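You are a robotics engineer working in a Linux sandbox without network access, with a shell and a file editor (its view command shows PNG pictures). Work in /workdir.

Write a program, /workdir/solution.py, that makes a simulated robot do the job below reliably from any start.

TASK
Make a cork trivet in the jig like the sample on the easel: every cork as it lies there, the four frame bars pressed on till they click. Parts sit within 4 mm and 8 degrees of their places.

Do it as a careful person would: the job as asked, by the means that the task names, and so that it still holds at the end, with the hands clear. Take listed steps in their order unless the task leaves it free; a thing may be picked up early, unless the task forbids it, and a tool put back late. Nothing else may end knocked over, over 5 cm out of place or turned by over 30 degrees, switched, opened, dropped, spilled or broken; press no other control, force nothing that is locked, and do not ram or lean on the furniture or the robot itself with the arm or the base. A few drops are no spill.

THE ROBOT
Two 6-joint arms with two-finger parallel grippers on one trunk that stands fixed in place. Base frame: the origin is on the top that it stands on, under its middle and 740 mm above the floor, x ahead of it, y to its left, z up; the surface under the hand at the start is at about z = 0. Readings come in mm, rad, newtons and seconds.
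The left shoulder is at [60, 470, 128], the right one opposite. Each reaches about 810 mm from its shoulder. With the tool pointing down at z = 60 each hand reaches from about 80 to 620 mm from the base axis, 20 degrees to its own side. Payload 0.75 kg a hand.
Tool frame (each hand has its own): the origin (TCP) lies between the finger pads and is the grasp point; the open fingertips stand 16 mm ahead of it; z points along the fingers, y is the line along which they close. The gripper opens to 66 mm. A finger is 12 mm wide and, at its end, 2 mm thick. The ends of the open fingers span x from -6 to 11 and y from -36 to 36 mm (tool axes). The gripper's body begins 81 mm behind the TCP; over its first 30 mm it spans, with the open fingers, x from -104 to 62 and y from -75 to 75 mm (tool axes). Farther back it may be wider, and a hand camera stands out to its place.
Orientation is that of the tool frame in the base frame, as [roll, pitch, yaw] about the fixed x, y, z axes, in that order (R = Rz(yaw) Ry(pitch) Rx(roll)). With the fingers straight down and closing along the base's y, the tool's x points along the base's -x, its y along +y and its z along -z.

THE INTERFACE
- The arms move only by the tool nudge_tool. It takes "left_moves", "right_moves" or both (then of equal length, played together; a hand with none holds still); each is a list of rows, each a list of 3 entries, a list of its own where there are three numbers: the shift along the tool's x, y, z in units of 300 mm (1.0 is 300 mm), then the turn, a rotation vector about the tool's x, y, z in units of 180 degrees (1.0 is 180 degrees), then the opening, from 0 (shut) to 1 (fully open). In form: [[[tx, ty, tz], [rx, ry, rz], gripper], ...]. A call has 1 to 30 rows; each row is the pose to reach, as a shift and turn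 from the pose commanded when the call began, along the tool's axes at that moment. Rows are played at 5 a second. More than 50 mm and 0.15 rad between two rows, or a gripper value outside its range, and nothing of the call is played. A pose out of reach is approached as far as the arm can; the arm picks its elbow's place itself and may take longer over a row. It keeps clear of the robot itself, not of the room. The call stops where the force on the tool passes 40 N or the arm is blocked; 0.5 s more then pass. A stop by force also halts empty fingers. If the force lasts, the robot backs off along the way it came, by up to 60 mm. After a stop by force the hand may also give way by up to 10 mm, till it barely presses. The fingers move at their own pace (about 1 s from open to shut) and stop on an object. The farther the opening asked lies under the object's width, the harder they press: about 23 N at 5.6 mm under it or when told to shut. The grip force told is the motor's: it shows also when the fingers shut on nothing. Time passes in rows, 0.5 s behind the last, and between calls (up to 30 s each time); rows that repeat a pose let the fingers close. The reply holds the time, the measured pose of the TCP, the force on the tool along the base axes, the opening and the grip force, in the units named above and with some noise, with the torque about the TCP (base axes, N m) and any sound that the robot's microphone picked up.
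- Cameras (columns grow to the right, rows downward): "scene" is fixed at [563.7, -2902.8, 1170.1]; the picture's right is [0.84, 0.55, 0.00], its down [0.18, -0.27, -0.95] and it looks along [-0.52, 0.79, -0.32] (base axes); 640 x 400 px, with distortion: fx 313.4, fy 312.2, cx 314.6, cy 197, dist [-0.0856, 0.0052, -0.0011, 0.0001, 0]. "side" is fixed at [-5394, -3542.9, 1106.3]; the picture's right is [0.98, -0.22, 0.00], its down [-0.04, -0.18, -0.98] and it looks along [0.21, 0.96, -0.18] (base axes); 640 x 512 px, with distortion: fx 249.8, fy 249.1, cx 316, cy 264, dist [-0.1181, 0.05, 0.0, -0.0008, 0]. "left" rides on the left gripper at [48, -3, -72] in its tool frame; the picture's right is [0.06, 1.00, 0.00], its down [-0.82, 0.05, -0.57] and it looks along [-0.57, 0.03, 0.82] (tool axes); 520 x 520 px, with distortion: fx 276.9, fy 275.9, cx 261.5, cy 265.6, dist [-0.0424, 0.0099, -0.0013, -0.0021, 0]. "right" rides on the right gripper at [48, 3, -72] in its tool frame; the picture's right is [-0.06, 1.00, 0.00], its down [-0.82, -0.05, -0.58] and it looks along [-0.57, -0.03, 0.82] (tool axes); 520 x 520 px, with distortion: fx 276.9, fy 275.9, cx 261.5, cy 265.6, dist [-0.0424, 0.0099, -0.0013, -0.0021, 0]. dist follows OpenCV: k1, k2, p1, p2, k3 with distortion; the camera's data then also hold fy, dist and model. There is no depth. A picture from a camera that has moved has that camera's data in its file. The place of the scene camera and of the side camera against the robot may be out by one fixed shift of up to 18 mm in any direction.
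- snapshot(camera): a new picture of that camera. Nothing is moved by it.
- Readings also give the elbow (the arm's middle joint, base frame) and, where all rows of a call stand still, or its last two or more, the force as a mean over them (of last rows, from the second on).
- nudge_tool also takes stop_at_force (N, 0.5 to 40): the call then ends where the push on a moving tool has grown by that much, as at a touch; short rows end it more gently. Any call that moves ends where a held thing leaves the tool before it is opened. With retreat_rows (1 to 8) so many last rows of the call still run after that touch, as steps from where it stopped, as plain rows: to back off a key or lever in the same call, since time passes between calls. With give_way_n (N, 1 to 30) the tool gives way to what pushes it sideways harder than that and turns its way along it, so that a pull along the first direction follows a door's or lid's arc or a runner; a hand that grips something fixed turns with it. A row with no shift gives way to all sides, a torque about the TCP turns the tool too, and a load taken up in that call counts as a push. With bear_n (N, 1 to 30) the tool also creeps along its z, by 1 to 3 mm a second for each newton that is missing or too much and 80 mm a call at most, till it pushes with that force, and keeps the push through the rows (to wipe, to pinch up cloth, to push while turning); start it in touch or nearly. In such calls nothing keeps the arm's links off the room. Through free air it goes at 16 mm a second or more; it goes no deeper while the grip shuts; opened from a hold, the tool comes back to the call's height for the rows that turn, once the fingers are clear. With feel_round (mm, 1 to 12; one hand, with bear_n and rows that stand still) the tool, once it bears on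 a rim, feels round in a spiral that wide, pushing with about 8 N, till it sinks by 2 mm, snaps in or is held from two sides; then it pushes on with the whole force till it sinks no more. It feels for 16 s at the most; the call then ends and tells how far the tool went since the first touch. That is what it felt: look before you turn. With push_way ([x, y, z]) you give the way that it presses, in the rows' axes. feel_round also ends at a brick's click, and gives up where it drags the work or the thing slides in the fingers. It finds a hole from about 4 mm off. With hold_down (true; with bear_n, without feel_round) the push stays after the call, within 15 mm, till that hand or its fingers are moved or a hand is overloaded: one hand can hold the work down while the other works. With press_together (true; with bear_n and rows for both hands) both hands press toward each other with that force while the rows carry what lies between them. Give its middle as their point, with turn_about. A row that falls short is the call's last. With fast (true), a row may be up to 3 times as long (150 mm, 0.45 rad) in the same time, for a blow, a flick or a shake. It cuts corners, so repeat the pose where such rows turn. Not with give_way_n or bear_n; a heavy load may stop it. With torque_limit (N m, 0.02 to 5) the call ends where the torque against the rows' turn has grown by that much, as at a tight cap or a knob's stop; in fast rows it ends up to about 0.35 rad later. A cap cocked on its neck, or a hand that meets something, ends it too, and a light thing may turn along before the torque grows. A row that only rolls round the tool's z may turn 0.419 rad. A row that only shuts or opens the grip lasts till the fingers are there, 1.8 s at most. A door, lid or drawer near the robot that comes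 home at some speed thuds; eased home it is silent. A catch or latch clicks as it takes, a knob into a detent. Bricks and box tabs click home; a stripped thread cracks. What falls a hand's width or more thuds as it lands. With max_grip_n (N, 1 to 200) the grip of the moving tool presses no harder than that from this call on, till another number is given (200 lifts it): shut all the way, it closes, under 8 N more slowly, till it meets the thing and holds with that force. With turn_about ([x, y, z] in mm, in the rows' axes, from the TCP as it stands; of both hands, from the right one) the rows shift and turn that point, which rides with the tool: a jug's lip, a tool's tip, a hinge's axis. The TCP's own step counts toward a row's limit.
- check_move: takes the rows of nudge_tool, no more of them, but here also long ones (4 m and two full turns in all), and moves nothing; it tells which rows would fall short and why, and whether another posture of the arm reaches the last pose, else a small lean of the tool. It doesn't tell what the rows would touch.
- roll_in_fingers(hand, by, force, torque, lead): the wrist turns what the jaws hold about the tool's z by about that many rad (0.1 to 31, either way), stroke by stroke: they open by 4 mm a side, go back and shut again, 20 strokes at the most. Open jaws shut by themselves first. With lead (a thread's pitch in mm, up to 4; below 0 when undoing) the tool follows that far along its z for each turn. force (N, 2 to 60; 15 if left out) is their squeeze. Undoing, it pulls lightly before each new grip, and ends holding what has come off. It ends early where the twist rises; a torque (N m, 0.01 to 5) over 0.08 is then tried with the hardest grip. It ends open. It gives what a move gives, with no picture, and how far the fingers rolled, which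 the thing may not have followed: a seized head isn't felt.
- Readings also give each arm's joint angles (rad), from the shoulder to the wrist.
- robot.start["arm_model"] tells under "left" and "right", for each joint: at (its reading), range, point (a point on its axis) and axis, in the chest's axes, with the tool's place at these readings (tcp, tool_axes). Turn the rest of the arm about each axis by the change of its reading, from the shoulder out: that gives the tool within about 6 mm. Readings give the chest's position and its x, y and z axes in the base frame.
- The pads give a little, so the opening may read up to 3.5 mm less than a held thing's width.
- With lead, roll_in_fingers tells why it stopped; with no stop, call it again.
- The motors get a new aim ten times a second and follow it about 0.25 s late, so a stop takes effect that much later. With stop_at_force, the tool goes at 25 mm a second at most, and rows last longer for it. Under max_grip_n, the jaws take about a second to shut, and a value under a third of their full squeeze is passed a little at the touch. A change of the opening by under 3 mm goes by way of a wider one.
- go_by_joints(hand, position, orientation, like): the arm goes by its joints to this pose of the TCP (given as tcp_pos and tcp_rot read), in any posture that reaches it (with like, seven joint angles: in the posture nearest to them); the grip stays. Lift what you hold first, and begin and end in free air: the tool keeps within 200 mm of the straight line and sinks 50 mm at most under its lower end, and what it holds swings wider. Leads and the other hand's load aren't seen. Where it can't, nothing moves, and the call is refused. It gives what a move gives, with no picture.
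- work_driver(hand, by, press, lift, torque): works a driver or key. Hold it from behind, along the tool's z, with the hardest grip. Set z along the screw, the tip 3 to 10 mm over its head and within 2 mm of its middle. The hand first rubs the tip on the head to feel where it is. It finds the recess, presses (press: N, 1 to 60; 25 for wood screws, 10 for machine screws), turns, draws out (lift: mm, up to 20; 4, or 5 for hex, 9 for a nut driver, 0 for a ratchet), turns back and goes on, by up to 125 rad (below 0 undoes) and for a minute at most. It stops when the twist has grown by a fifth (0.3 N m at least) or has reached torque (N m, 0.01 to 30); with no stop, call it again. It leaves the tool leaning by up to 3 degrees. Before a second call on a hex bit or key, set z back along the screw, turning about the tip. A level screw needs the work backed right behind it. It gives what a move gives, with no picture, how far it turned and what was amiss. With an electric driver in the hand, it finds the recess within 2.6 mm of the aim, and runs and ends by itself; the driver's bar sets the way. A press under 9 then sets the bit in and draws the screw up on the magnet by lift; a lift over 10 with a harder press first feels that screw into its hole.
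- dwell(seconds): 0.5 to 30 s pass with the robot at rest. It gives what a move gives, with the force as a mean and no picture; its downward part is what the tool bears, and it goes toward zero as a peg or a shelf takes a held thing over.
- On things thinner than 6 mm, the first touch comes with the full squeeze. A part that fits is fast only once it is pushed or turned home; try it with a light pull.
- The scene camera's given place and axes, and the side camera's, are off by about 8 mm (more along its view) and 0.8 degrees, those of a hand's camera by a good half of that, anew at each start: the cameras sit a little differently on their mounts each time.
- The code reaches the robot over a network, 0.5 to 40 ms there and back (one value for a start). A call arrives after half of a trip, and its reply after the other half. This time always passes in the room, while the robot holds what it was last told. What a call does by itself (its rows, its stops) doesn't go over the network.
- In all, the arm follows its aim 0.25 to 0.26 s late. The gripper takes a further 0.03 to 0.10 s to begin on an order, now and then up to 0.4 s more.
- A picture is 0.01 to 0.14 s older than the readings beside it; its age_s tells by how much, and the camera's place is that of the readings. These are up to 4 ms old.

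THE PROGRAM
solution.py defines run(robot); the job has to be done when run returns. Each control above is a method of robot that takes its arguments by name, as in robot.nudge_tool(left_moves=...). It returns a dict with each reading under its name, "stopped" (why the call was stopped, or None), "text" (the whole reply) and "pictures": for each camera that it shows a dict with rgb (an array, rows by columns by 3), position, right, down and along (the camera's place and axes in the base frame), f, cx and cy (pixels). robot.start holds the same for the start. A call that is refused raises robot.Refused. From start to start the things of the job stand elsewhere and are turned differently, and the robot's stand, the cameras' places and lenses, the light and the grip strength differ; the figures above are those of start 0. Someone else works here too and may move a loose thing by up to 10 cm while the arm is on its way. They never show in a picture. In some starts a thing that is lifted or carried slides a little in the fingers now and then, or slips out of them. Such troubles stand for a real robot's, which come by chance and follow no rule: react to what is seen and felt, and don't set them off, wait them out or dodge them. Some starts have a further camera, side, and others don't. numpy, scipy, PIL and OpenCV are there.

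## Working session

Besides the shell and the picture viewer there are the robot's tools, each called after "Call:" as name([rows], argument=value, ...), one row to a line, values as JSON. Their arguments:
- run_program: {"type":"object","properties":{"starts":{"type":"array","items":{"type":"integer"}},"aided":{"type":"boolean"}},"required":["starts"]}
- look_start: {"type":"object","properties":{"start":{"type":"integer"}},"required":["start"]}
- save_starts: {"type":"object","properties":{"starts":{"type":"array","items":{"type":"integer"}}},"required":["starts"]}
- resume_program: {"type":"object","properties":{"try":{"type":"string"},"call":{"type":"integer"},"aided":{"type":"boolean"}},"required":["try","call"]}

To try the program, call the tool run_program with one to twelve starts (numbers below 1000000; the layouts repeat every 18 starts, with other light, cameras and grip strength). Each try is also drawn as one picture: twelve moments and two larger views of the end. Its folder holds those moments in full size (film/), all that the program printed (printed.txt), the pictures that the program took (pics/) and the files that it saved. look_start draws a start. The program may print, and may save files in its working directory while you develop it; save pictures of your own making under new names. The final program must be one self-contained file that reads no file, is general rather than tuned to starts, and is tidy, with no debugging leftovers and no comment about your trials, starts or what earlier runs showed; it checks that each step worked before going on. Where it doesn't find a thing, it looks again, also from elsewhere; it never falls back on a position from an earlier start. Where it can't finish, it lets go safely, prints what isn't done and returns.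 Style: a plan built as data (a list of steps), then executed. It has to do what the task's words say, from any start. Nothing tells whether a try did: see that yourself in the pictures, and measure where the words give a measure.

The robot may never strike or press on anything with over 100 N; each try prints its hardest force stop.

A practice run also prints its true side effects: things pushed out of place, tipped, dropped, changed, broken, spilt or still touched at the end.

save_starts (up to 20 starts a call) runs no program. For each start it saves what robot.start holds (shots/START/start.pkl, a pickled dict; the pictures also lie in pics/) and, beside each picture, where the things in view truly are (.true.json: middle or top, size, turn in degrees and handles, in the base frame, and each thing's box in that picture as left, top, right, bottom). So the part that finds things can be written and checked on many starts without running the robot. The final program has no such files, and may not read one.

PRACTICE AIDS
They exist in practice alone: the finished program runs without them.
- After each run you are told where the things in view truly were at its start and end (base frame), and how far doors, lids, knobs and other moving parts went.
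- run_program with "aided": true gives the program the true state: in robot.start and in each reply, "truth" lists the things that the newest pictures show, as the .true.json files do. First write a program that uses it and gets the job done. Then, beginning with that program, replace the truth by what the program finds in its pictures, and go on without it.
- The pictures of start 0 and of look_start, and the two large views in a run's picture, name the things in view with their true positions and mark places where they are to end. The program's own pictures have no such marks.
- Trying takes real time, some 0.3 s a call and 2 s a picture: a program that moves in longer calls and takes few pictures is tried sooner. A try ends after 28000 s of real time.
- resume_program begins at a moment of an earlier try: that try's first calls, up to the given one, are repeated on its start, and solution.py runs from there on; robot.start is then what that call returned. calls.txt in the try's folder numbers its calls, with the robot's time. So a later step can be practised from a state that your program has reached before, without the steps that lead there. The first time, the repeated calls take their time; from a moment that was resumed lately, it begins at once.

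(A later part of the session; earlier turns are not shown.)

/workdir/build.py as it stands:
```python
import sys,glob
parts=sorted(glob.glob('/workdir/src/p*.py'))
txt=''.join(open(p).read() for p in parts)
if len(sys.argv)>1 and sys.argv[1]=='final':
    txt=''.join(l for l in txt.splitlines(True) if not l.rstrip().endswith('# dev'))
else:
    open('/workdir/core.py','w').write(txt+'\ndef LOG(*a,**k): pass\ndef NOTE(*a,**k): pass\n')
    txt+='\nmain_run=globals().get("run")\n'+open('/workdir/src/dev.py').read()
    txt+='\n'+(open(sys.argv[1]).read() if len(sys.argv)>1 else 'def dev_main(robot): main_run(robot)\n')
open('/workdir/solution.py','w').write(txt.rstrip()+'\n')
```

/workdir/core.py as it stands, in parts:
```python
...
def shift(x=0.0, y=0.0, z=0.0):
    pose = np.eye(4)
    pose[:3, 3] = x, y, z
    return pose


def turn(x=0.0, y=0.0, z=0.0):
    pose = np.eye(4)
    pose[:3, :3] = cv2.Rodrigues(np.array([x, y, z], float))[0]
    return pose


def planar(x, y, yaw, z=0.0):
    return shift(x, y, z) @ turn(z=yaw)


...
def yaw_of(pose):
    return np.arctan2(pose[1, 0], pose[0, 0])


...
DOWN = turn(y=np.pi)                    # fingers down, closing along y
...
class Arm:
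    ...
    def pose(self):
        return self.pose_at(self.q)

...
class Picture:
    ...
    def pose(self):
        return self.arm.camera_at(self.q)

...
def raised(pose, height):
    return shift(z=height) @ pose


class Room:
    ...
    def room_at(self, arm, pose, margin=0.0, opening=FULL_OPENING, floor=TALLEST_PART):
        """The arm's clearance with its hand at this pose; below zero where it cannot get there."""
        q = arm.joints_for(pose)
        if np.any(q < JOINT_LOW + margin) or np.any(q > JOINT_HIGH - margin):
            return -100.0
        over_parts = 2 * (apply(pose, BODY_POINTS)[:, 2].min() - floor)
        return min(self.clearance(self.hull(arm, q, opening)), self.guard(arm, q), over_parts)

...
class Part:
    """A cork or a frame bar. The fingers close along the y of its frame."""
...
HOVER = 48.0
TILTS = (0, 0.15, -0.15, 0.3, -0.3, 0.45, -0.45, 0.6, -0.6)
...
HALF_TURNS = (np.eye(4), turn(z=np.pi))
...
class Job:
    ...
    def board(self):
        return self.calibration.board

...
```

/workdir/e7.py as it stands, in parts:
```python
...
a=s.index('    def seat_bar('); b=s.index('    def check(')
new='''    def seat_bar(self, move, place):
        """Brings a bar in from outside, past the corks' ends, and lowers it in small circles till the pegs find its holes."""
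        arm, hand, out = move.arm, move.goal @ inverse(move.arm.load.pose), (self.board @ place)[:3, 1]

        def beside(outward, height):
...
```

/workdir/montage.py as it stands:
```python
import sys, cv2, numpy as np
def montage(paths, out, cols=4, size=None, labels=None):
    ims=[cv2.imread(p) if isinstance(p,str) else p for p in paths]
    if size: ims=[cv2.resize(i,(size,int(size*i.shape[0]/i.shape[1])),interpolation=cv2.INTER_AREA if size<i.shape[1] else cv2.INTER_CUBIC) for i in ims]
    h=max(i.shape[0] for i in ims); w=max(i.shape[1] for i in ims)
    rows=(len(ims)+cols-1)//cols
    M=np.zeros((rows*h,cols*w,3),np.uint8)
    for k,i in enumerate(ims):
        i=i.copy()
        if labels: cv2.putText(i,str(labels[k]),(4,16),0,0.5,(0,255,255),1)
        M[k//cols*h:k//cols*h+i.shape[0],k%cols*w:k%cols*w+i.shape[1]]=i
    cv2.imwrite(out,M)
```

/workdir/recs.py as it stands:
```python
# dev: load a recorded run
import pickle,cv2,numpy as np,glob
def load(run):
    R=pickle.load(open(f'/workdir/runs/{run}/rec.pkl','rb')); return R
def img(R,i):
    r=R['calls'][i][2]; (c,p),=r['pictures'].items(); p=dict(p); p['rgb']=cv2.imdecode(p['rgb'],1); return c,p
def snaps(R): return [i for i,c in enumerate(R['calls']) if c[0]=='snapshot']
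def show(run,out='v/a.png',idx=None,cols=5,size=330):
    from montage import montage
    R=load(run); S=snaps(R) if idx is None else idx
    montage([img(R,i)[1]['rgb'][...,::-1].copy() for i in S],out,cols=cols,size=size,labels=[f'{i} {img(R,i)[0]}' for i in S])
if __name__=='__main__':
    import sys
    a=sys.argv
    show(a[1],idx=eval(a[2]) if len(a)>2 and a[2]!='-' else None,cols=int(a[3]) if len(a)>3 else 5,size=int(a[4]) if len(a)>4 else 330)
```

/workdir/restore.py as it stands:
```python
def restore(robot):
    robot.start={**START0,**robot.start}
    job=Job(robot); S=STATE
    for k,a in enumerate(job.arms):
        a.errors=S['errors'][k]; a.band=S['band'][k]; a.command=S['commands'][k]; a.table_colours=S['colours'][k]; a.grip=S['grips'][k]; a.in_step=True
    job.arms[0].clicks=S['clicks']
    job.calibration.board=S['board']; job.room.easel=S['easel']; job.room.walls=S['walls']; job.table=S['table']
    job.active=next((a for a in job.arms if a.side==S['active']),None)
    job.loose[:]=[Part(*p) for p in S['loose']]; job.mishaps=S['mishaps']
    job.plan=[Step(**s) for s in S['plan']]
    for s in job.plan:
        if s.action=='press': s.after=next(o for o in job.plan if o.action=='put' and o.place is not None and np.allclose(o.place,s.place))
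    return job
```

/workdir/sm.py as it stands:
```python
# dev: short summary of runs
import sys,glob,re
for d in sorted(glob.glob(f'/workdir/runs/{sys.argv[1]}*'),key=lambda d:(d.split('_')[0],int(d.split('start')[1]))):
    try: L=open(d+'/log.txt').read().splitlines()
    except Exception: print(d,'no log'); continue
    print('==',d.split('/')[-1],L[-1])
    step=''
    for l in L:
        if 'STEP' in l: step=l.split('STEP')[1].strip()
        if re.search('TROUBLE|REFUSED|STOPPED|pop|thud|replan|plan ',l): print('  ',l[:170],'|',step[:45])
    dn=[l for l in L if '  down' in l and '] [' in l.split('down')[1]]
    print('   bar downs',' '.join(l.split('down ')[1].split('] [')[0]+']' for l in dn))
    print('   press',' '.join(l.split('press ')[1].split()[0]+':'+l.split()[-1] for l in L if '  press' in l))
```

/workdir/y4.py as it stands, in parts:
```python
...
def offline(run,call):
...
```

```bash
cd /workdir; python - <<'EOF'
from recs import *
R=load('031_start153'); S=[i for i in snaps(R) if 664<i<=675][-4:]; ims=[img(R,i)[1]['rgb'][...,::-1].copy() for i in S]; lab=[f'153:{i}' for i in S]
R=load('031_start210'); S=[i for i in snaps(R) if 335<i<362][-5:]; S=S[:1]+S[-3:]; ims+=[img(R,i)[1]['rgb'][...,::-1].copy() for i in S]; lab+=[f'210:{i}' for i in S]
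from montage import montage
montage(ims,'v/a.png',cols=4,size=380,labels=lab)
for i in range(353,362):
    c=R['calls'][i]
    if c[0]!='snapshot': print(i,c[2]['right_tcp_pos'],c[2]['right_opening'],c[2]['right_ft_force'],[(t['centre'],t['yaw'],t['tilt']) for t in c[2]['truth'] if 'short' in t['name']])
EOF
```

```text
354 [194.5, -82.3, 79.1] 66.2 [6.5, 17.5, -0.7] [([220.0, 68.0, 17.0], 90.0, 0)]
356 [194.0, -82.6, 78.8] 35.0 [5.5, 15.1, -1.3] [([220.0, 68.0, 17.0], 90.0, 0)]
357 [194.5, -82.2, 55.0] 35.0 [1.4, 3.6, 5.4] [([220.0, 68.0, 17.0], 90.0, 0)]
358 [194.7, -80.4, 37.5] 33.8 [3.4, 5.0, 19.9] [([220.0, 70.0, 17.0], 90.0, 0)]
359 [194.3, -76.9, 38.5] 0.0 [0.6, 1.1, 14.3] [([221.0, 70.0, 17.0], 90.0, 0)]
360 [194.7, -77.1, 84.6] 0.0 [-1.4, -1.9, -9.3] [([221.0, 70.0, 17.0], 90.0, 0)]
361 [193.3, -109.0, 235.9] 65.9 [0.0, -1.3, -9.2] [([221.0, 70.0, 17.0], 90.0, 0)]
```

View /workdir/v/a.png

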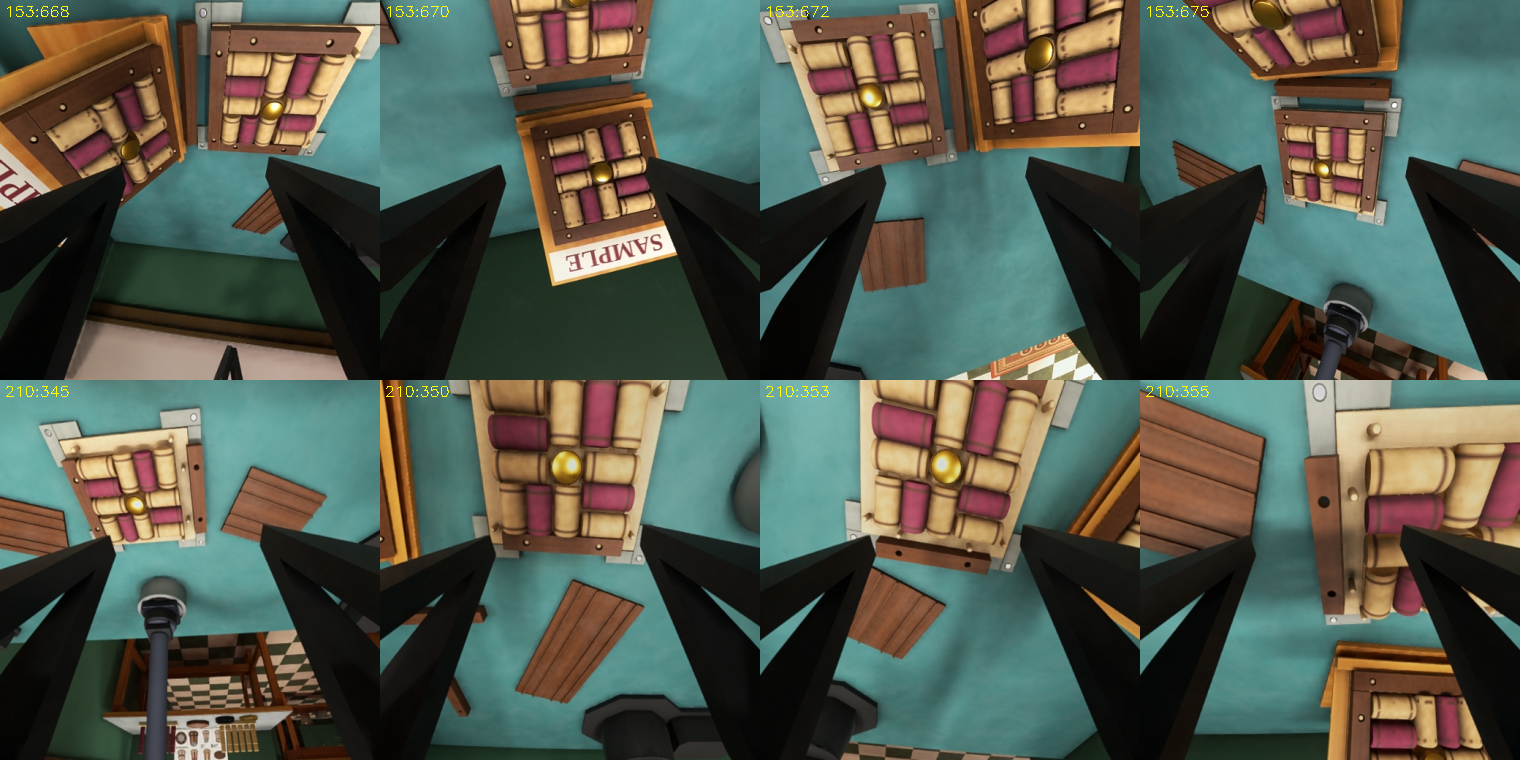

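```bash
cd /workdir; cat > y7.py <<'EOF'
from y4 import *
job=offline('031_start153',600)
room=job.room; print(room.easel[:2,3],yaw_of(room.easel),job.board[:2,3])
bar=Part('long',planar(423.7,49.7,1.59,8.9),astray=True)
for opening in (35,32,29):
 for arm in job.arms:
  best=[]
  for lean in (0,.12,.24,.36,.46,-.12,-.24,-.36,-.46):
    for x in (-64,-30,30,64):
      for h,half in enumerate(HALF_TURNS):
        for t in TILTS:
            p=raised(bar.pose@shift(x,0,0)@half@DOWN@turn(y=t)@turn(x=lean),1)
            best.append((min(room.room_at(arm,p,0.02,opening),room.room_at(arm,raised(p,HOVER),0.02)),x,h,round(t,2),lean))
  print(opening,arm.side,[tuple(np.round(b,2).tolist()) for b in sorted(best)[::-1][:4]])
EOF
python y7.py; grep -n "easel\|Easel" src/p5*.py | head; python - <<'EOF'
from recs import *
R=load('031_start153'); print([t for t in R['calls'][675][2]['truth'] if 'sample' in t['name'] or 'easel' in t['name']])
EOF
```

```text
[508.  62.] 0.05235987755982989 [321.68  49.5 ]
35 left [(-3.41, -64.0, 1.0, 0.0, -0.46), (-3.41, -64.0, 0.0, 0.0, 0.46), (-3.45, -64.0, 1.0, -0.15, -0.46), (-3.45, -64.0, 0.0, 0.15, 0.46)]
35 right [(-3.32, -64.0, 1.0, 0.3, -0.46), (-3.32, -64.0, 0.0, -0.3, 0.46), (-3.36, -64.0, 1.0, 0.15, -0.46), (-3.36, -64.0, 0.0, -0.15, 0.46)]
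32 left [(-2.06, -64.0, 1.0, 0.0, -0.46), (-2.06, -64.0, 0.0, 0.0, 0.46), (-2.1, -64.0, 1.0, -0.15, -0.46), (-2.1, -64.0, 0.0, 0.15, 0.46)]
32 right [(-1.98, -64.0, 1.0, 0.3, -0.46), (-1.98, -64.0, 0.0, -0.3, 0.46), (-2.02, -64.0, 1.0, 0.15, -0.46), (-2.02, -64.0, 0.0, -0.15, 0.46)]
29 left [(-0.72, -64.0, 1.0, 0.0, -0.46), (-0.72, -64.0, 0.0, 0.0, 0.46), (-0.76, -64.0, 1.0, -0.15, -0.46), (-0.76, -64.0, 0.0, 0.15, 0.46)]
29 right [(-0.65, -64.0, 1.0, 0.3, -0.46), (-0.65, -64.0, 0.0, -0.3, 0.46), (-0.68, -64.0, 1.0, 0.15, -0.46), (-0.68, -64.0, 0.0, -0.15, 0.46)]
43:    """What the arms must keep off: the easel, the walls, the robot itself and whatever is behind it."""
47:        self.easel = None               # its pose on the table, under the sample's middle
58:        if self.easel is not None:
59:            x, y, z = apply(inverse(self.easel), points).T
[]
```

```bash
cd /workdir; cp -r src src_031; python build.py
```

```text
(no output)
```

Call:
run_program(starts=[270,289,315,334,353,372], aided=true)

```text
start 270: the program ran to its end; ended at 701 s after 473 calls; force stops 0; side effects: none; picture: runs/032_start270/film.png
truly, at the start (base frame, mm): pale cork middle [304.0, 147.0, 18.0], turned 21.0 degrees; red cork middle [249.0, -292.0, 18.0], turned -13.0 degrees; pale cork middle [281.0, 207.0, 18.0], turned 21.0 degrees; pale cork middle [258.0, 267.0, 18.0], turned 21.0 degrees; red cork middle [264.0, -230.0, 18.0], turned -13.0 degrees; long frame bar middle [486.0, 343.0, 8.0], turned -20.0 degrees; long frame bar middle [483.0, 201.0, 8.0], turned 137.0 degrees; short frame bar middle [664.0, -230.0, 8.0], turned -138.0 degrees; short frame bar middle [374.0, -298.0, 8.0], turned -35.0 degrees; trivet board middle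 [320.0, -50.0, 12.0], turned -90.0 degrees; cork rest middle [230.0, -255.0, 5.0], turned -103.0 degrees; cork rest middle [244.0, 227.0, 5.0], turned -69.0 degrees; sample trivet middle [539.0, -46.0, 98.0], turned -101.0 degrees
truly, at the end (base frame, mm): pale cork middle [367.0, -13.0, 20.0], turned 0.0 degrees; red cork middle [298.0, -86.0, 20.0], turned 180.0 degrees; pale cork middle [358.0, -97.0, 20.0], turned -90.0 degrees; pale cork middle [284.0, -51.0, 20.0], turned -90.0 degrees; red cork middle [343.0, -13.0, 20.0], turned 0.0 degrees; pale cork middle [358.0, -49.0, 20.0], turned -90.0 degrees; pale cork middle [283.0, -3.0, 20.0], turned 90.0 degrees; red cork middle [358.0, -72.0, 20.0], turned -90.0 degrees; pale cork middle [273.0, -86.0, 20.0], turned -1.0 degrees; pale cork middle [318.0, -13.0, 20.0], turned 0.0 degrees; red cork middle [283.0, -27.0, 20.0], turned -90.0 degrees; pale cork middle [322.0, -86.0, 20.0], turned 179.0 degrees; gold capped cork middle [321.0, -49.0, 22.0], turned 126.0 degrees; long frame bar middle [251.0, -49.0, 16.0], turned 90.0 degrees; long frame bar middle [389.0, -50.0, 16.0], turned 90.0 degrees; short frame bar middle [320.0, -119.0, 16.0], turned 89.0 degrees
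The trivet is finished.

start 289: the program ran to its end; ended at 719 s after 483 calls; force stops 0; side effects: none; picture: runs/032_start289/film.png
truly, at the start (base frame, mm): pale cork middle [358.0, 248.0, 18.0], turned 2.0 degrees; red cork middle [253.0, -172.0, 18.0], turned 40.0 degrees; pale cork middle [356.0, 312.0, 18.0], turned 2.0 degrees; pale cork middle [354.0, 376.0, 18.0], turned 2.0 degrees; red cork middle [212.0, -122.0, 18.0], turned 40.0 degrees; pale cork middle [351.0, 440.0, 18.0], turned 2.0 degrees; pale cork middle [302.0, 246.0, 18.0], turned 2.0 degrees; red cork middle [210.0, -207.0, 18.0], turned 40.0 degrees; pale cork middle [300.0, 310.0, 18.0], turned 2.0 degrees; pale cork middle [298.0, 374.0, 18.0], turned 2.0 degrees; red cork middle [169.0, -158.0, 18.0], turned 40.0 degrees; pale cork middle [295.0, 438.0, 18.0], turned 2.0 degrees; long frame bar middle [513.0, 277.0, 8.0], turned 55.0 degrees; short frame bar middle [424.0, -141.0, 8.0], turned -66.0 degrees; short frame bar middle [584.0, -179.0, 8.0], turned 147.0 degrees; trivet board middle [270.0, 50.0, 12.0], turned -90.0 degrees
truly, at the end (base frame, mm): pale cork middle [234.0, 96.0, 20.0], turned -90.0 degrees; red cork middle [249.0, 13.0, 20.0], turned 180.0 degrees; pale cork middle [308.0, 2.0, 20.0], turned -90.0 degrees; pale cork middle [235.0, 47.0, 20.0], turned 90.0 degrees; red cork middle [293.0, 87.0, 20.0], turned 0.0 degrees; pale cork middle [308.0, 51.0, 20.0], turned 90.0 degrees; pale cork middle [317.0, 86.0, 20.0], turned 0.0 degrees; red cork middle [308.0, 27.0, 20.0], turned -90.0 degrees; pale cork middle [224.0, 13.0, 20.0], turned 0.0 degrees; pale cork middle [269.0, 86.0, 20.0], turned 180.0 degrees;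 red cork middle [234.0, 72.0, 20.0], turned 91.0 degrees; pale cork middle [272.0, 13.0, 20.0], turned 180.0 degrees; gold capped cork middle [272.0, 51.0, 22.0], turned 77.0 degrees; long frame bar middle [340.0, 49.0, 16.0], turned 90.0 degrees; long frame bar middle [202.0, 49.0, 16.0], turned 90.0 degrees; short frame bar middle [271.0, 118.0, 16.0], turned 90.0 degrees
The trivet is finished.

start 315: the program ran to its end; ended at 765 s after 525 calls; force stops 0; side effects: none; picture: runs/032_start315/film.png
truly, at the start (base frame, mm): pale cork middle [242.0, 219.0, 18.0], turned -16.0 degrees; red cork middle [312.0, -214.0, 18.0], turned -9.0 degrees; pale cork middle [259.0, 281.0, 18.0], turned -16.0 degrees; pale cork middle [277.0, 342.0, 18.0], turned -16.0 degrees; red cork middle [322.0, -151.0, 18.0], turned -9.0 degrees; pale cork middle [294.0, 404.0, 18.0], turned -16.0 degrees; pale cork middle [188.0, 234.0, 18.0], turned -16.0 degrees; red cork middle [257.0, -205.0, 18.0], turned -9.0 degrees; pale cork middle [205.0, 296.0, 18.0], turned -16.0 degrees; pale cork middle [223.0, 358.0, 18.0], turned -16.0 degrees; red cork middle [267.0, -142.0, 18.0], turned -9.0 degrees; pale cork middle [241.0, 419.0, 18.0], turned -16.0 degrees; gold capped cork middle [465.0, -70.0, 14.0], turned 34.0 degrees; long frame bar middle [430.0, 329.0, 8.0], turned -85.0 degrees; long frame bar middle [569.0, 236.0, 8.0], turned 168.0 degrees; short frame bar middle [271.0, -427.0, 8.0], turned -102.0 degrees
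truly, at the end (base frame, mm): pale cork middle [367.0, 86.0, 20.0], turned -180.0 degrees; red cork middle [358.0, 27.0, 20.0], turned 90.0 degrees; pale cork middle [274.0, 13.0, 20.0], turned -180.0 degrees; pale cork middle [318.0, 85.0, 20.0], turned 0.0 degrees; red cork middle [343.0, 86.0, 20.0], turned 0.0 degrees; pale cork middle [323.0, 13.0, 20.0], turned 0.0 degrees; pale cork middle [284.0, 96.0, 20.0], turned 90.0 degrees; red cork middle [297.0, 13.0, 20.0], turned 0.0 degrees; pale cork middle [358.0, 2.0, 20.0], turned -90.0 degrees; pale cork middle [283.0, 47.0, 20.0], turned 90.0 degrees; red cork middle [283.0, 72.0, 20.0], turned 90.0 degrees; pale cork middle [358.0, 51.0, 20.0], turned 90.0 degrees; gold capped cork middle [319.0, 50.0, 22.0], turned -9.0 degrees; long frame bar middle [251.0, 49.0, 16.0], turned 90.0 degrees; long frame bar middle [389.0, 49.0, 16.0], turned 90.0 degrees; short frame bar middle [320.0, -20.0, 16.0], turned -90.0 degrees
The trivet is finished.

start 334: the program ran to its end; ended at 781 s after 500 calls; force stops 0; side effects: none; picture: runs/032_start334/film.png
truly, at the start (base frame, mm): pale cork middle [316.0, 149.0, 18.0], turned 4.0 degrees; red cork middle [372.0, -322.0, 18.0], turned 1.0 degrees; pale cork middle [311.0, 213.0, 18.0], turned 4.0 degrees; pale cork middle [306.0, 277.0, 18.0], turned 4.0 degrees; red cork middle [371.0, -258.0, 18.0], turned 1.0 degrees; pale cork middle [301.0, 341.0, 18.0], turned 4.0 degrees; pale cork middle [260.0, 145.0, 18.0], turned 4.0 degrees; red cork middle [316.0, -322.0, 18.0], turned 1.0 degrees; pale cork middle [255.0, 209.0, 18.0], turned 4.0 degrees; pale cork middle [250.0, 273.0, 18.0], turned 4.0 degrees; red cork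 middle [315.0, -258.0, 18.0], turned 1.0 degrees; pale cork middle [245.0, 336.0, 18.0], turned 4.0 degrees; gold capped cork middle [484.0, -396.0, 14.0], turned 129.0 degrees; long frame bar middle [578.0, 142.0, 8.0], turned -2.0 degrees; long frame bar middle [462.0, 293.0, 8.0], turned -157.0 degrees; short frame bar middle [131.0, -277.0, 8.0], turned -133.0 degrees
truly, at the end (base frame, mm): pale cork middle [367.0, -12.0, 20.0], turned 0.0 degrees; red cork middle [358.0, -73.0, 20.0], turned 90.0 degrees; pale cork middle [357.0, -96.0, 20.0], turned -90.0 degrees; pale cork middle [319.0, -12.0, 20.0], turned -180.0 degrees; red cork middle [343.0, -12.0, 20.0], turned 0.0 degrees; pale cork middle [323.0, -85.0, 20.0], turned 180.0 degrees; pale cork middle [283.0, -2.0, 20.0], turned 90.0 degrees; red cork middle [299.0, -86.0, 20.0], turned 180.0 degrees; pale cork middle [274.0, -86.0, 20.0], turned 0.0 degrees; pale cork middle [283.0, -51.0, 20.0], turned -90.0 degrees; red cork middle [283.0, -27.0, 20.0], turned 90.0 degrees; pale cork middle [358.0, -47.0, 20.0], turned -90.0 degrees; gold capped cork middle [322.0, -48.0, 22.0], turned 175.0 degrees; long frame bar middle [390.0, -49.0, 16.0], turned -90.0 degrees; long frame bar middle [252.0, -49.0, 16.0], turned -90.0 degrees; short frame bar middle [321.0, -118.0, 16.0], turned -91.0 degrees
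Trouble with laying the outer cork of the far right quarter: the part is not seen sitting in its place.
The trivet is finished.

start 353: the program ran to its end; ended at 732 s after 491 calls; force stops 0; side effects: none; picture: runs/032_start353/film.png
truly, at the start (base frame, mm): pale cork middle [236.0, 113.0, 18.0], turned -8.0 degrees; red cork middle [342.0, -320.0, 18.0], turned 4.0 degrees; pale cork middle [244.0, 176.0, 18.0], turned -8.0 degrees; pale cork middle [253.0, 240.0, 18.0], turned -8.0 degrees; red cork middle [337.0, -256.0, 18.0], turned 4.0 degrees; pale cork middle [262.0, 303.0, 18.0], turned -8.0 degrees; pale cork middle [180.0, 120.0, 18.0], turned -8.0 degrees; red cork middle [286.0, -324.0, 18.0], turned 4.0 degrees; pale cork middle [189.0, 184.0, 18.0], turned -8.0 degrees; pale cork middle [198.0, 247.0, 18.0], turned -8.0 degrees; red cork middle [281.0, -260.0, 18.0], turned 4.0 degrees; pale cork middle [206.0, 310.0, 18.0], turned -8.0 degrees; long frame bar middle [405.0, 261.0, 8.0], turned -103.0 degrees; long frame bar middle [469.0, 278.0, 8.0], turned 90.0 degrees; short frame bar middle [403.0, -405.0, 8.0], turned -9.0 degrees; short frame bar middle [541.0, -242.0, 8.0], turned -14.0 degrees
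truly, at the end (base frame, mm): pale cork middle [368.0, -12.0, 20.0], turned 0.0 degrees; red cork middle [358.0, -72.0, 20.0], turned -90.0 degrees; pale cork middle [274.0, -87.0, 20.0], turned 0.0 degrees; pale cork middle [319.0, -12.0, 20.0], turned 0.0 degrees; red cork middle [343.0, -12.0, 20.0], turned 0.0 degrees; pale cork middle [323.0, -86.0, 20.0], turned -180.0 degrees; pale cork middle [284.0, -3.0, 20.0], turned 90.0 degrees; red cork middle [298.0, -86.0, 20.0], turned 0.0 degrees; pale cork middle [358.0, -97.0, 20.0], turned -90.0 degrees; pale cork middle [283.0, -51.0, 20.0], turned -90.0 degrees; red cork middle [284.0, -27.0, 20.0], turned 90.0 degrees; pale cork middle [358.0, -47.0, 20.0], turned -90.0 degrees; gold capped cork middle [323.0, -48.0, 22.0], turned 76.0 degrees; long frame bar middle [390.0, -50.0, 16.0], turned -90.0 degrees; long frame bar middle [252.0, -50.0, 16.0], turned -90.0 degrees; short frame bar middle [321.0, -119.0, 16.0], turned 90.0 degrees
The trivet is finished.

start 372: the program ran to its end; ended at 691 s after 465 calls; force stops 0; side effects: none; picture: runs/032_start372/film.png
truly, at the start (base frame, mm): pale cork middle [197.0, 156.0, 18.0], turned -20.0 degrees; red cork middle [189.0, -237.0, 18.0], turned -22.0 degrees; pale cork middle [220.0, 216.0, 18.0], turned -20.0 degrees; pale cork middle [242.0, 276.0, 18.0], turned -20.0 degrees; red cork middle [214.0, -178.0, 18.0], turned -22.0 degrees; pale cork middle [264.0, 336.0, 18.0], turned -20.0 degrees; red cork middle [138.0, -216.0, 18.0], turned -22.0 degrees; red cork middle [162.0, -156.0, 18.0], turned -22.0 degrees; pale cork middle [212.0, 356.0, 18.0], turned -20.0 degrees; long frame bar middle [398.0,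 186.0, 8.0], turned 6.0 degrees; long frame bar middle [407.0, 363.0, 8.0], turned 94.0 degrees; short frame bar middle [358.0, -204.0, 8.0], turned 110.0 degrees; short frame bar middle [285.0, -359.0, 8.0], turned 113.0 degrees; sample trivet middle [445.0, -7.0, 98.0], turned -101.0 degrees; trivet board middle [220.0, 0.0, 12.0], turned -90.0 degrees; cork rest middle [205.0, 256.0, 5.0], turned -110.0 degrees
truly, at the end (base frame, mm): pale cork middle [267.0, 36.0, 20.0], turned 0.0 degrees; red cork middle [258.0, -23.0, 20.0], turned -90.0 degrees; pale cork middle [174.0, -37.0, 20.0], turned 0.0 degrees; pale cork middle [218.0, 36.0, 20.0], turned 180.0 degrees; red cork middle [184.0, 22.0, 20.0], turned -90.0 degrees; pale cork middle [223.0, -37.0, 20.0], turned -180.0 degrees; pale cork middle [185.0, 46.0, 20.0], turned 90.0 degrees; red cork middle [198.0, -37.0, 20.0], turned 180.0 degrees; pale cork middle [258.0, -48.0, 20.0], turned -90.0 degrees; pale cork middle [184.0, -3.0, 20.0], turned 90.0 degrees; red cork middle [243.0, 36.0, 20.0], turned 180.0 degrees; pale cork middle [258.0, 1.0, 20.0], turned -90.0 degrees; gold capped cork middle [221.0, 0.0, 22.0], turned -90.0 degrees; long frame bar middle [290.0, -1.0, 16.0], turned -90.0 degrees; long frame bar middle [152.0, -1.0, 16.0], turned 90.0 degrees; short frame bar middle [221.0, -70.0, 16.0], turned -90.0 degrees
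The trivet is finished.
```

```bash
cd /workdir; python sm.py 032 | grep -v "bar downs" | cut -c1-150; grep -B16 -A1 "TROUBLE" runs/032_start334/log.txt | grep -v settle | cut -c1-140 | head -24; python - <<'EOF'
from recs import *
import re
L=open('runs/032_start334/log.txt').read().splitlines(); c=int([l for l in L if 'TROUBLE' in l][0][1:].split()[0])
R=load('032_start334'); S=[i for i in snaps(R) if i<=c][-4:]; show('032_start334',idx=S,cols=4,size=380)
print([(t['name'],t['centre']) for t in R['calls'][c][2]['truth'] if 'cork' in t['name'] and t['centre'][2]>19])
EOF
```

```text
== 032_start270 [472 701s] real 1036.25 cpu 38.67
   [43 72s] plan rrrrppppppppgssllllss [316.59 -51.54] [522. -44.] | finding the jig, the sample and the parts Non
   press 8:1 8:2 8:3 8:4
== 032_start289 [482 719s] real 1076.74 cpu 37.18
   [43 75s] plan rrrrppppppppgssllllss [265.21  48.74] [486.  80.] | finding the jig, the sample and the parts Non
   press 8:1 8:2 8:3 8:4
== 032_start315 [524 765s] real 1085.48 cpu 42.60
   [43 72s] plan rrrrppppppppgssllllss [321.29  49.47] [508.  62.] | finding the jig, the sample and the parts Non
   press 8:1 8:2 8:3 8:4
== 032_start334 [499 781s] real 1102.02 cpu 52.09
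   [43 74s] plan rrrrppppppppgssllllss [319.26 -49.7 ] [544. -36.] | finding the jig, the sample and the parts Non
   [217 319s] TROUBLE the part is not seen sitting in its place | laying the outer cork of the far right quarte
   press 8:1 8:2 8:3 8:4
== 032_start353 [490 732s] real 1104.01 cpu 37.85
   [43 73s] plan rrrrppppppppgssllllss [320.92 -49.83] [516. -48.] | finding the jig, the sample and the parts Non
   press 8:1 8:2 8:3 8:4
== 032_start372 [464 691s] real 1056.73 cpu 45.60
   [43 74s] plan rrrrppppppppgssllllss [213.39   0.92] [426.  -2.] | finding the jig, the sample and the parts Non
   press 8:1 8:2 8:3 8:4
[201 293s]   board 92 0 [-0.15 -0.32  0.35  0.   -0.    0.  ] [11.7  16.57]
[204 296s]   down [-0.19 -0.76 -1.33]
[209 301s]   board 119 0 [-0.03 -1.33  0.98 -0.   -0.    0.  ] [11.75 15.83]
[209 301s]   measure pale 2 [nan nan nan nan  1.  1.] [-0.07  5.6  -1.29  0.   -0.   -0.01]
[209 301s]   sits laying the outer cork of the far right quarter [-0.07  5.6  -1.29  0.   -0.   -0.01]
[212 309s]   board 93 0 [-1.39 -1.14 -0.2  -0.   -0.01 -0.  ] [ 7.95 14.44]
[212 309s]   measure pale 2 [nan nan nan nan  1.  1.] [-0.04  5.85 -1.09 -0.    0.   -0.01]
[212 309s]   sits laying the outer cork of the far right quarter [-0.04  5.85 -1.09 -0.    0.   -0.01]
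[214 312s]   board 149 0 [-0.84 -1.72  0.16  0.    0.    0.  ] [12.37 16.13]
[214 312s]   measure pale 2 [ nan  nan  nan  nan 0.96 0.88] [-0.03  5.6  -0.73 -0.    0.   -0.01]
[214 312s]   sits laying the outer cork of the far right quarter [-0.03  5.6  -0.73 -0.    0.   -0.01]
[217 319s]   board 94 0 [-2.45 -2.1  -1.5  -0.   -0.   -0.  ] [13.23 11.51]
[217 319s]   measure pale 2 [nan nan nan nan  1.  1.] [ 0.02  5.55 -0.74 -0.    0.   -0.01]
[217 319s]   sits laying the outer cork of the far right quarter [ 0.02  5.55 -0.74 -0.    0.   -0.01]
[217 319s] TROUBLE the part is not seen sitting in its place
[220 325s]   noted 
[('pale cork', [367.0, -12.0, 20.0]), ('red cork', [359.0, -74.0, 20.0]), ('pale cork', [362.0, -99.0, 20.0]), ('red cork', [342.0, -12.0, 20.0]), ('pale cork', [280.0, -3.0, 20.0]), ('red cork', [297.0, -88.0, 20.0]), ('pale cork', [273.0, -89.0, 20.0]), ('red cork', [282.0, -29.0, 20.0])]
```

View /workdir/v/a.png

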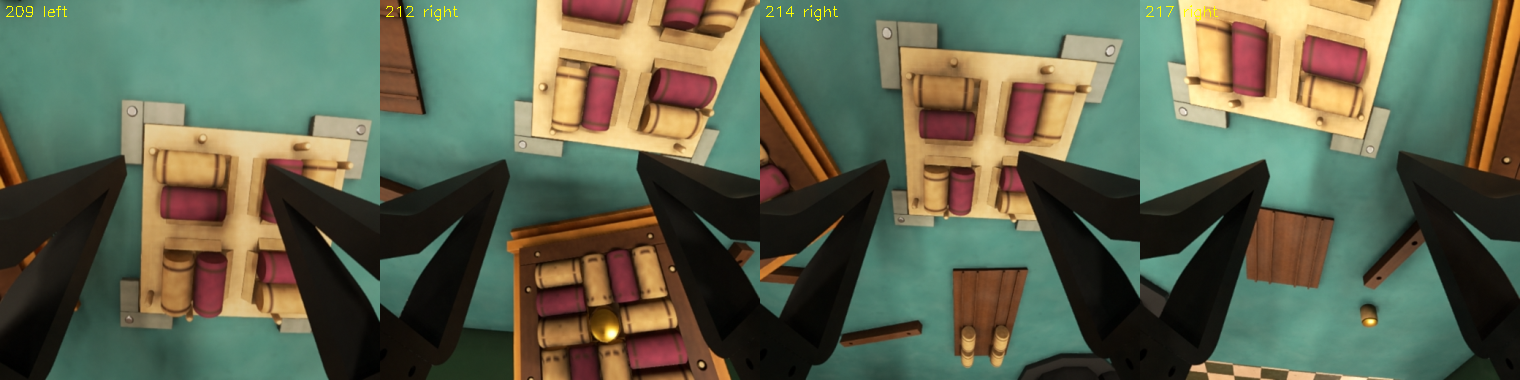

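```bash
cd /workdir; ls; wc -l src/*.py; cat build.py
```

```text
a1.py
a2.py
a3.py
a4.py
a5.py
a6.py
a7.py
a8.py
a9.py
bars.pkl
body1.py
build.py
cols.py
core.py
d1.py
d10.py
d2.py
d3.py
d3_body.py
d4.py
d5.py
d6.py
d7.py
d7_body.py
d8.py
d9.py
devlib.py
dr.py
e1.py
e2.py
e3.py
e4.py
e5.py
e6.py
e7.py
e8.py
e9.py
ed.py
fallen
kin.py
leads.py
mkstate.py
montage.py
moved.pkl
off2.py
offline.py
ortho.py
pegs.pkl
pics
poses12.pkl
poses6.pkl
poses8.pkl
q1.py
q2.py
q3.py
q4.py
q5.py
q6.py
q7.py
q8.py
q9.py
recs.py
restore.py
runs
scenes.pkl
shots
sm.py
solution.py
src
src_020
src_022
src_027
src_031
src_old
start0
state_blob.py
strays
strays.pkl
t1.py
t2.py
t3.py
t4.py
t5.py
t6.py
t7.py
u1.py
u2.py
u3.py
u4.py
u5.py
u6.py
u7.py
u8.py
u9.py
v
vis0.py
w1.py
w2.py
w3.py
w4.py
w5.py
w6.py
w7.py
w8.py
w9.py
x1.py
x2.py
x2.sh
x3.py
x4.py
y1.py
y2.py
y3.py
y4.py
y5.py
y6.py
y7.py
z1.py
z2.py
z3.py
    28 src/dev.py
    80 src/p1_geometry.py
   217 src/p2_arm.py
   180 src/p3_pictures.py
   148 src/p4_board.py
   125 src/p5_room.py
   228 src/p6_search.py
   170 src/p7_closeups.py
   100 src/p7s_strays.py
   186 src/p8_plans.py
   613 src/p9_job.py
  2075 total
import sys,glob
parts=sorted(glob.glob('/workdir/src/p*.py'))
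txt=''.join(open(p).read() for p in parts)
if len(sys.argv)>1 and sys.argv[1]=='final':
    txt=''.join(l for l in txt.splitlines(True) if not l.rstrip().endswith('# dev'))
else:
    open('/workdir/core.py','w').write(txt+'\ndef LOG(*a,**k): pass\ndef NOTE(*a,**k): pass\n')
    txt+='\nmain_run=globals().get("run")\n'+open('/workdir/src/dev.py').read()
    txt+='\n'+(open(sys.argv[1]).read() if len(sys.argv)>1 else 'def dev_main(robot): main_run(robot)\n')
open('/workdir/solution.py','w').write(txt.rstrip()+'\n')
```

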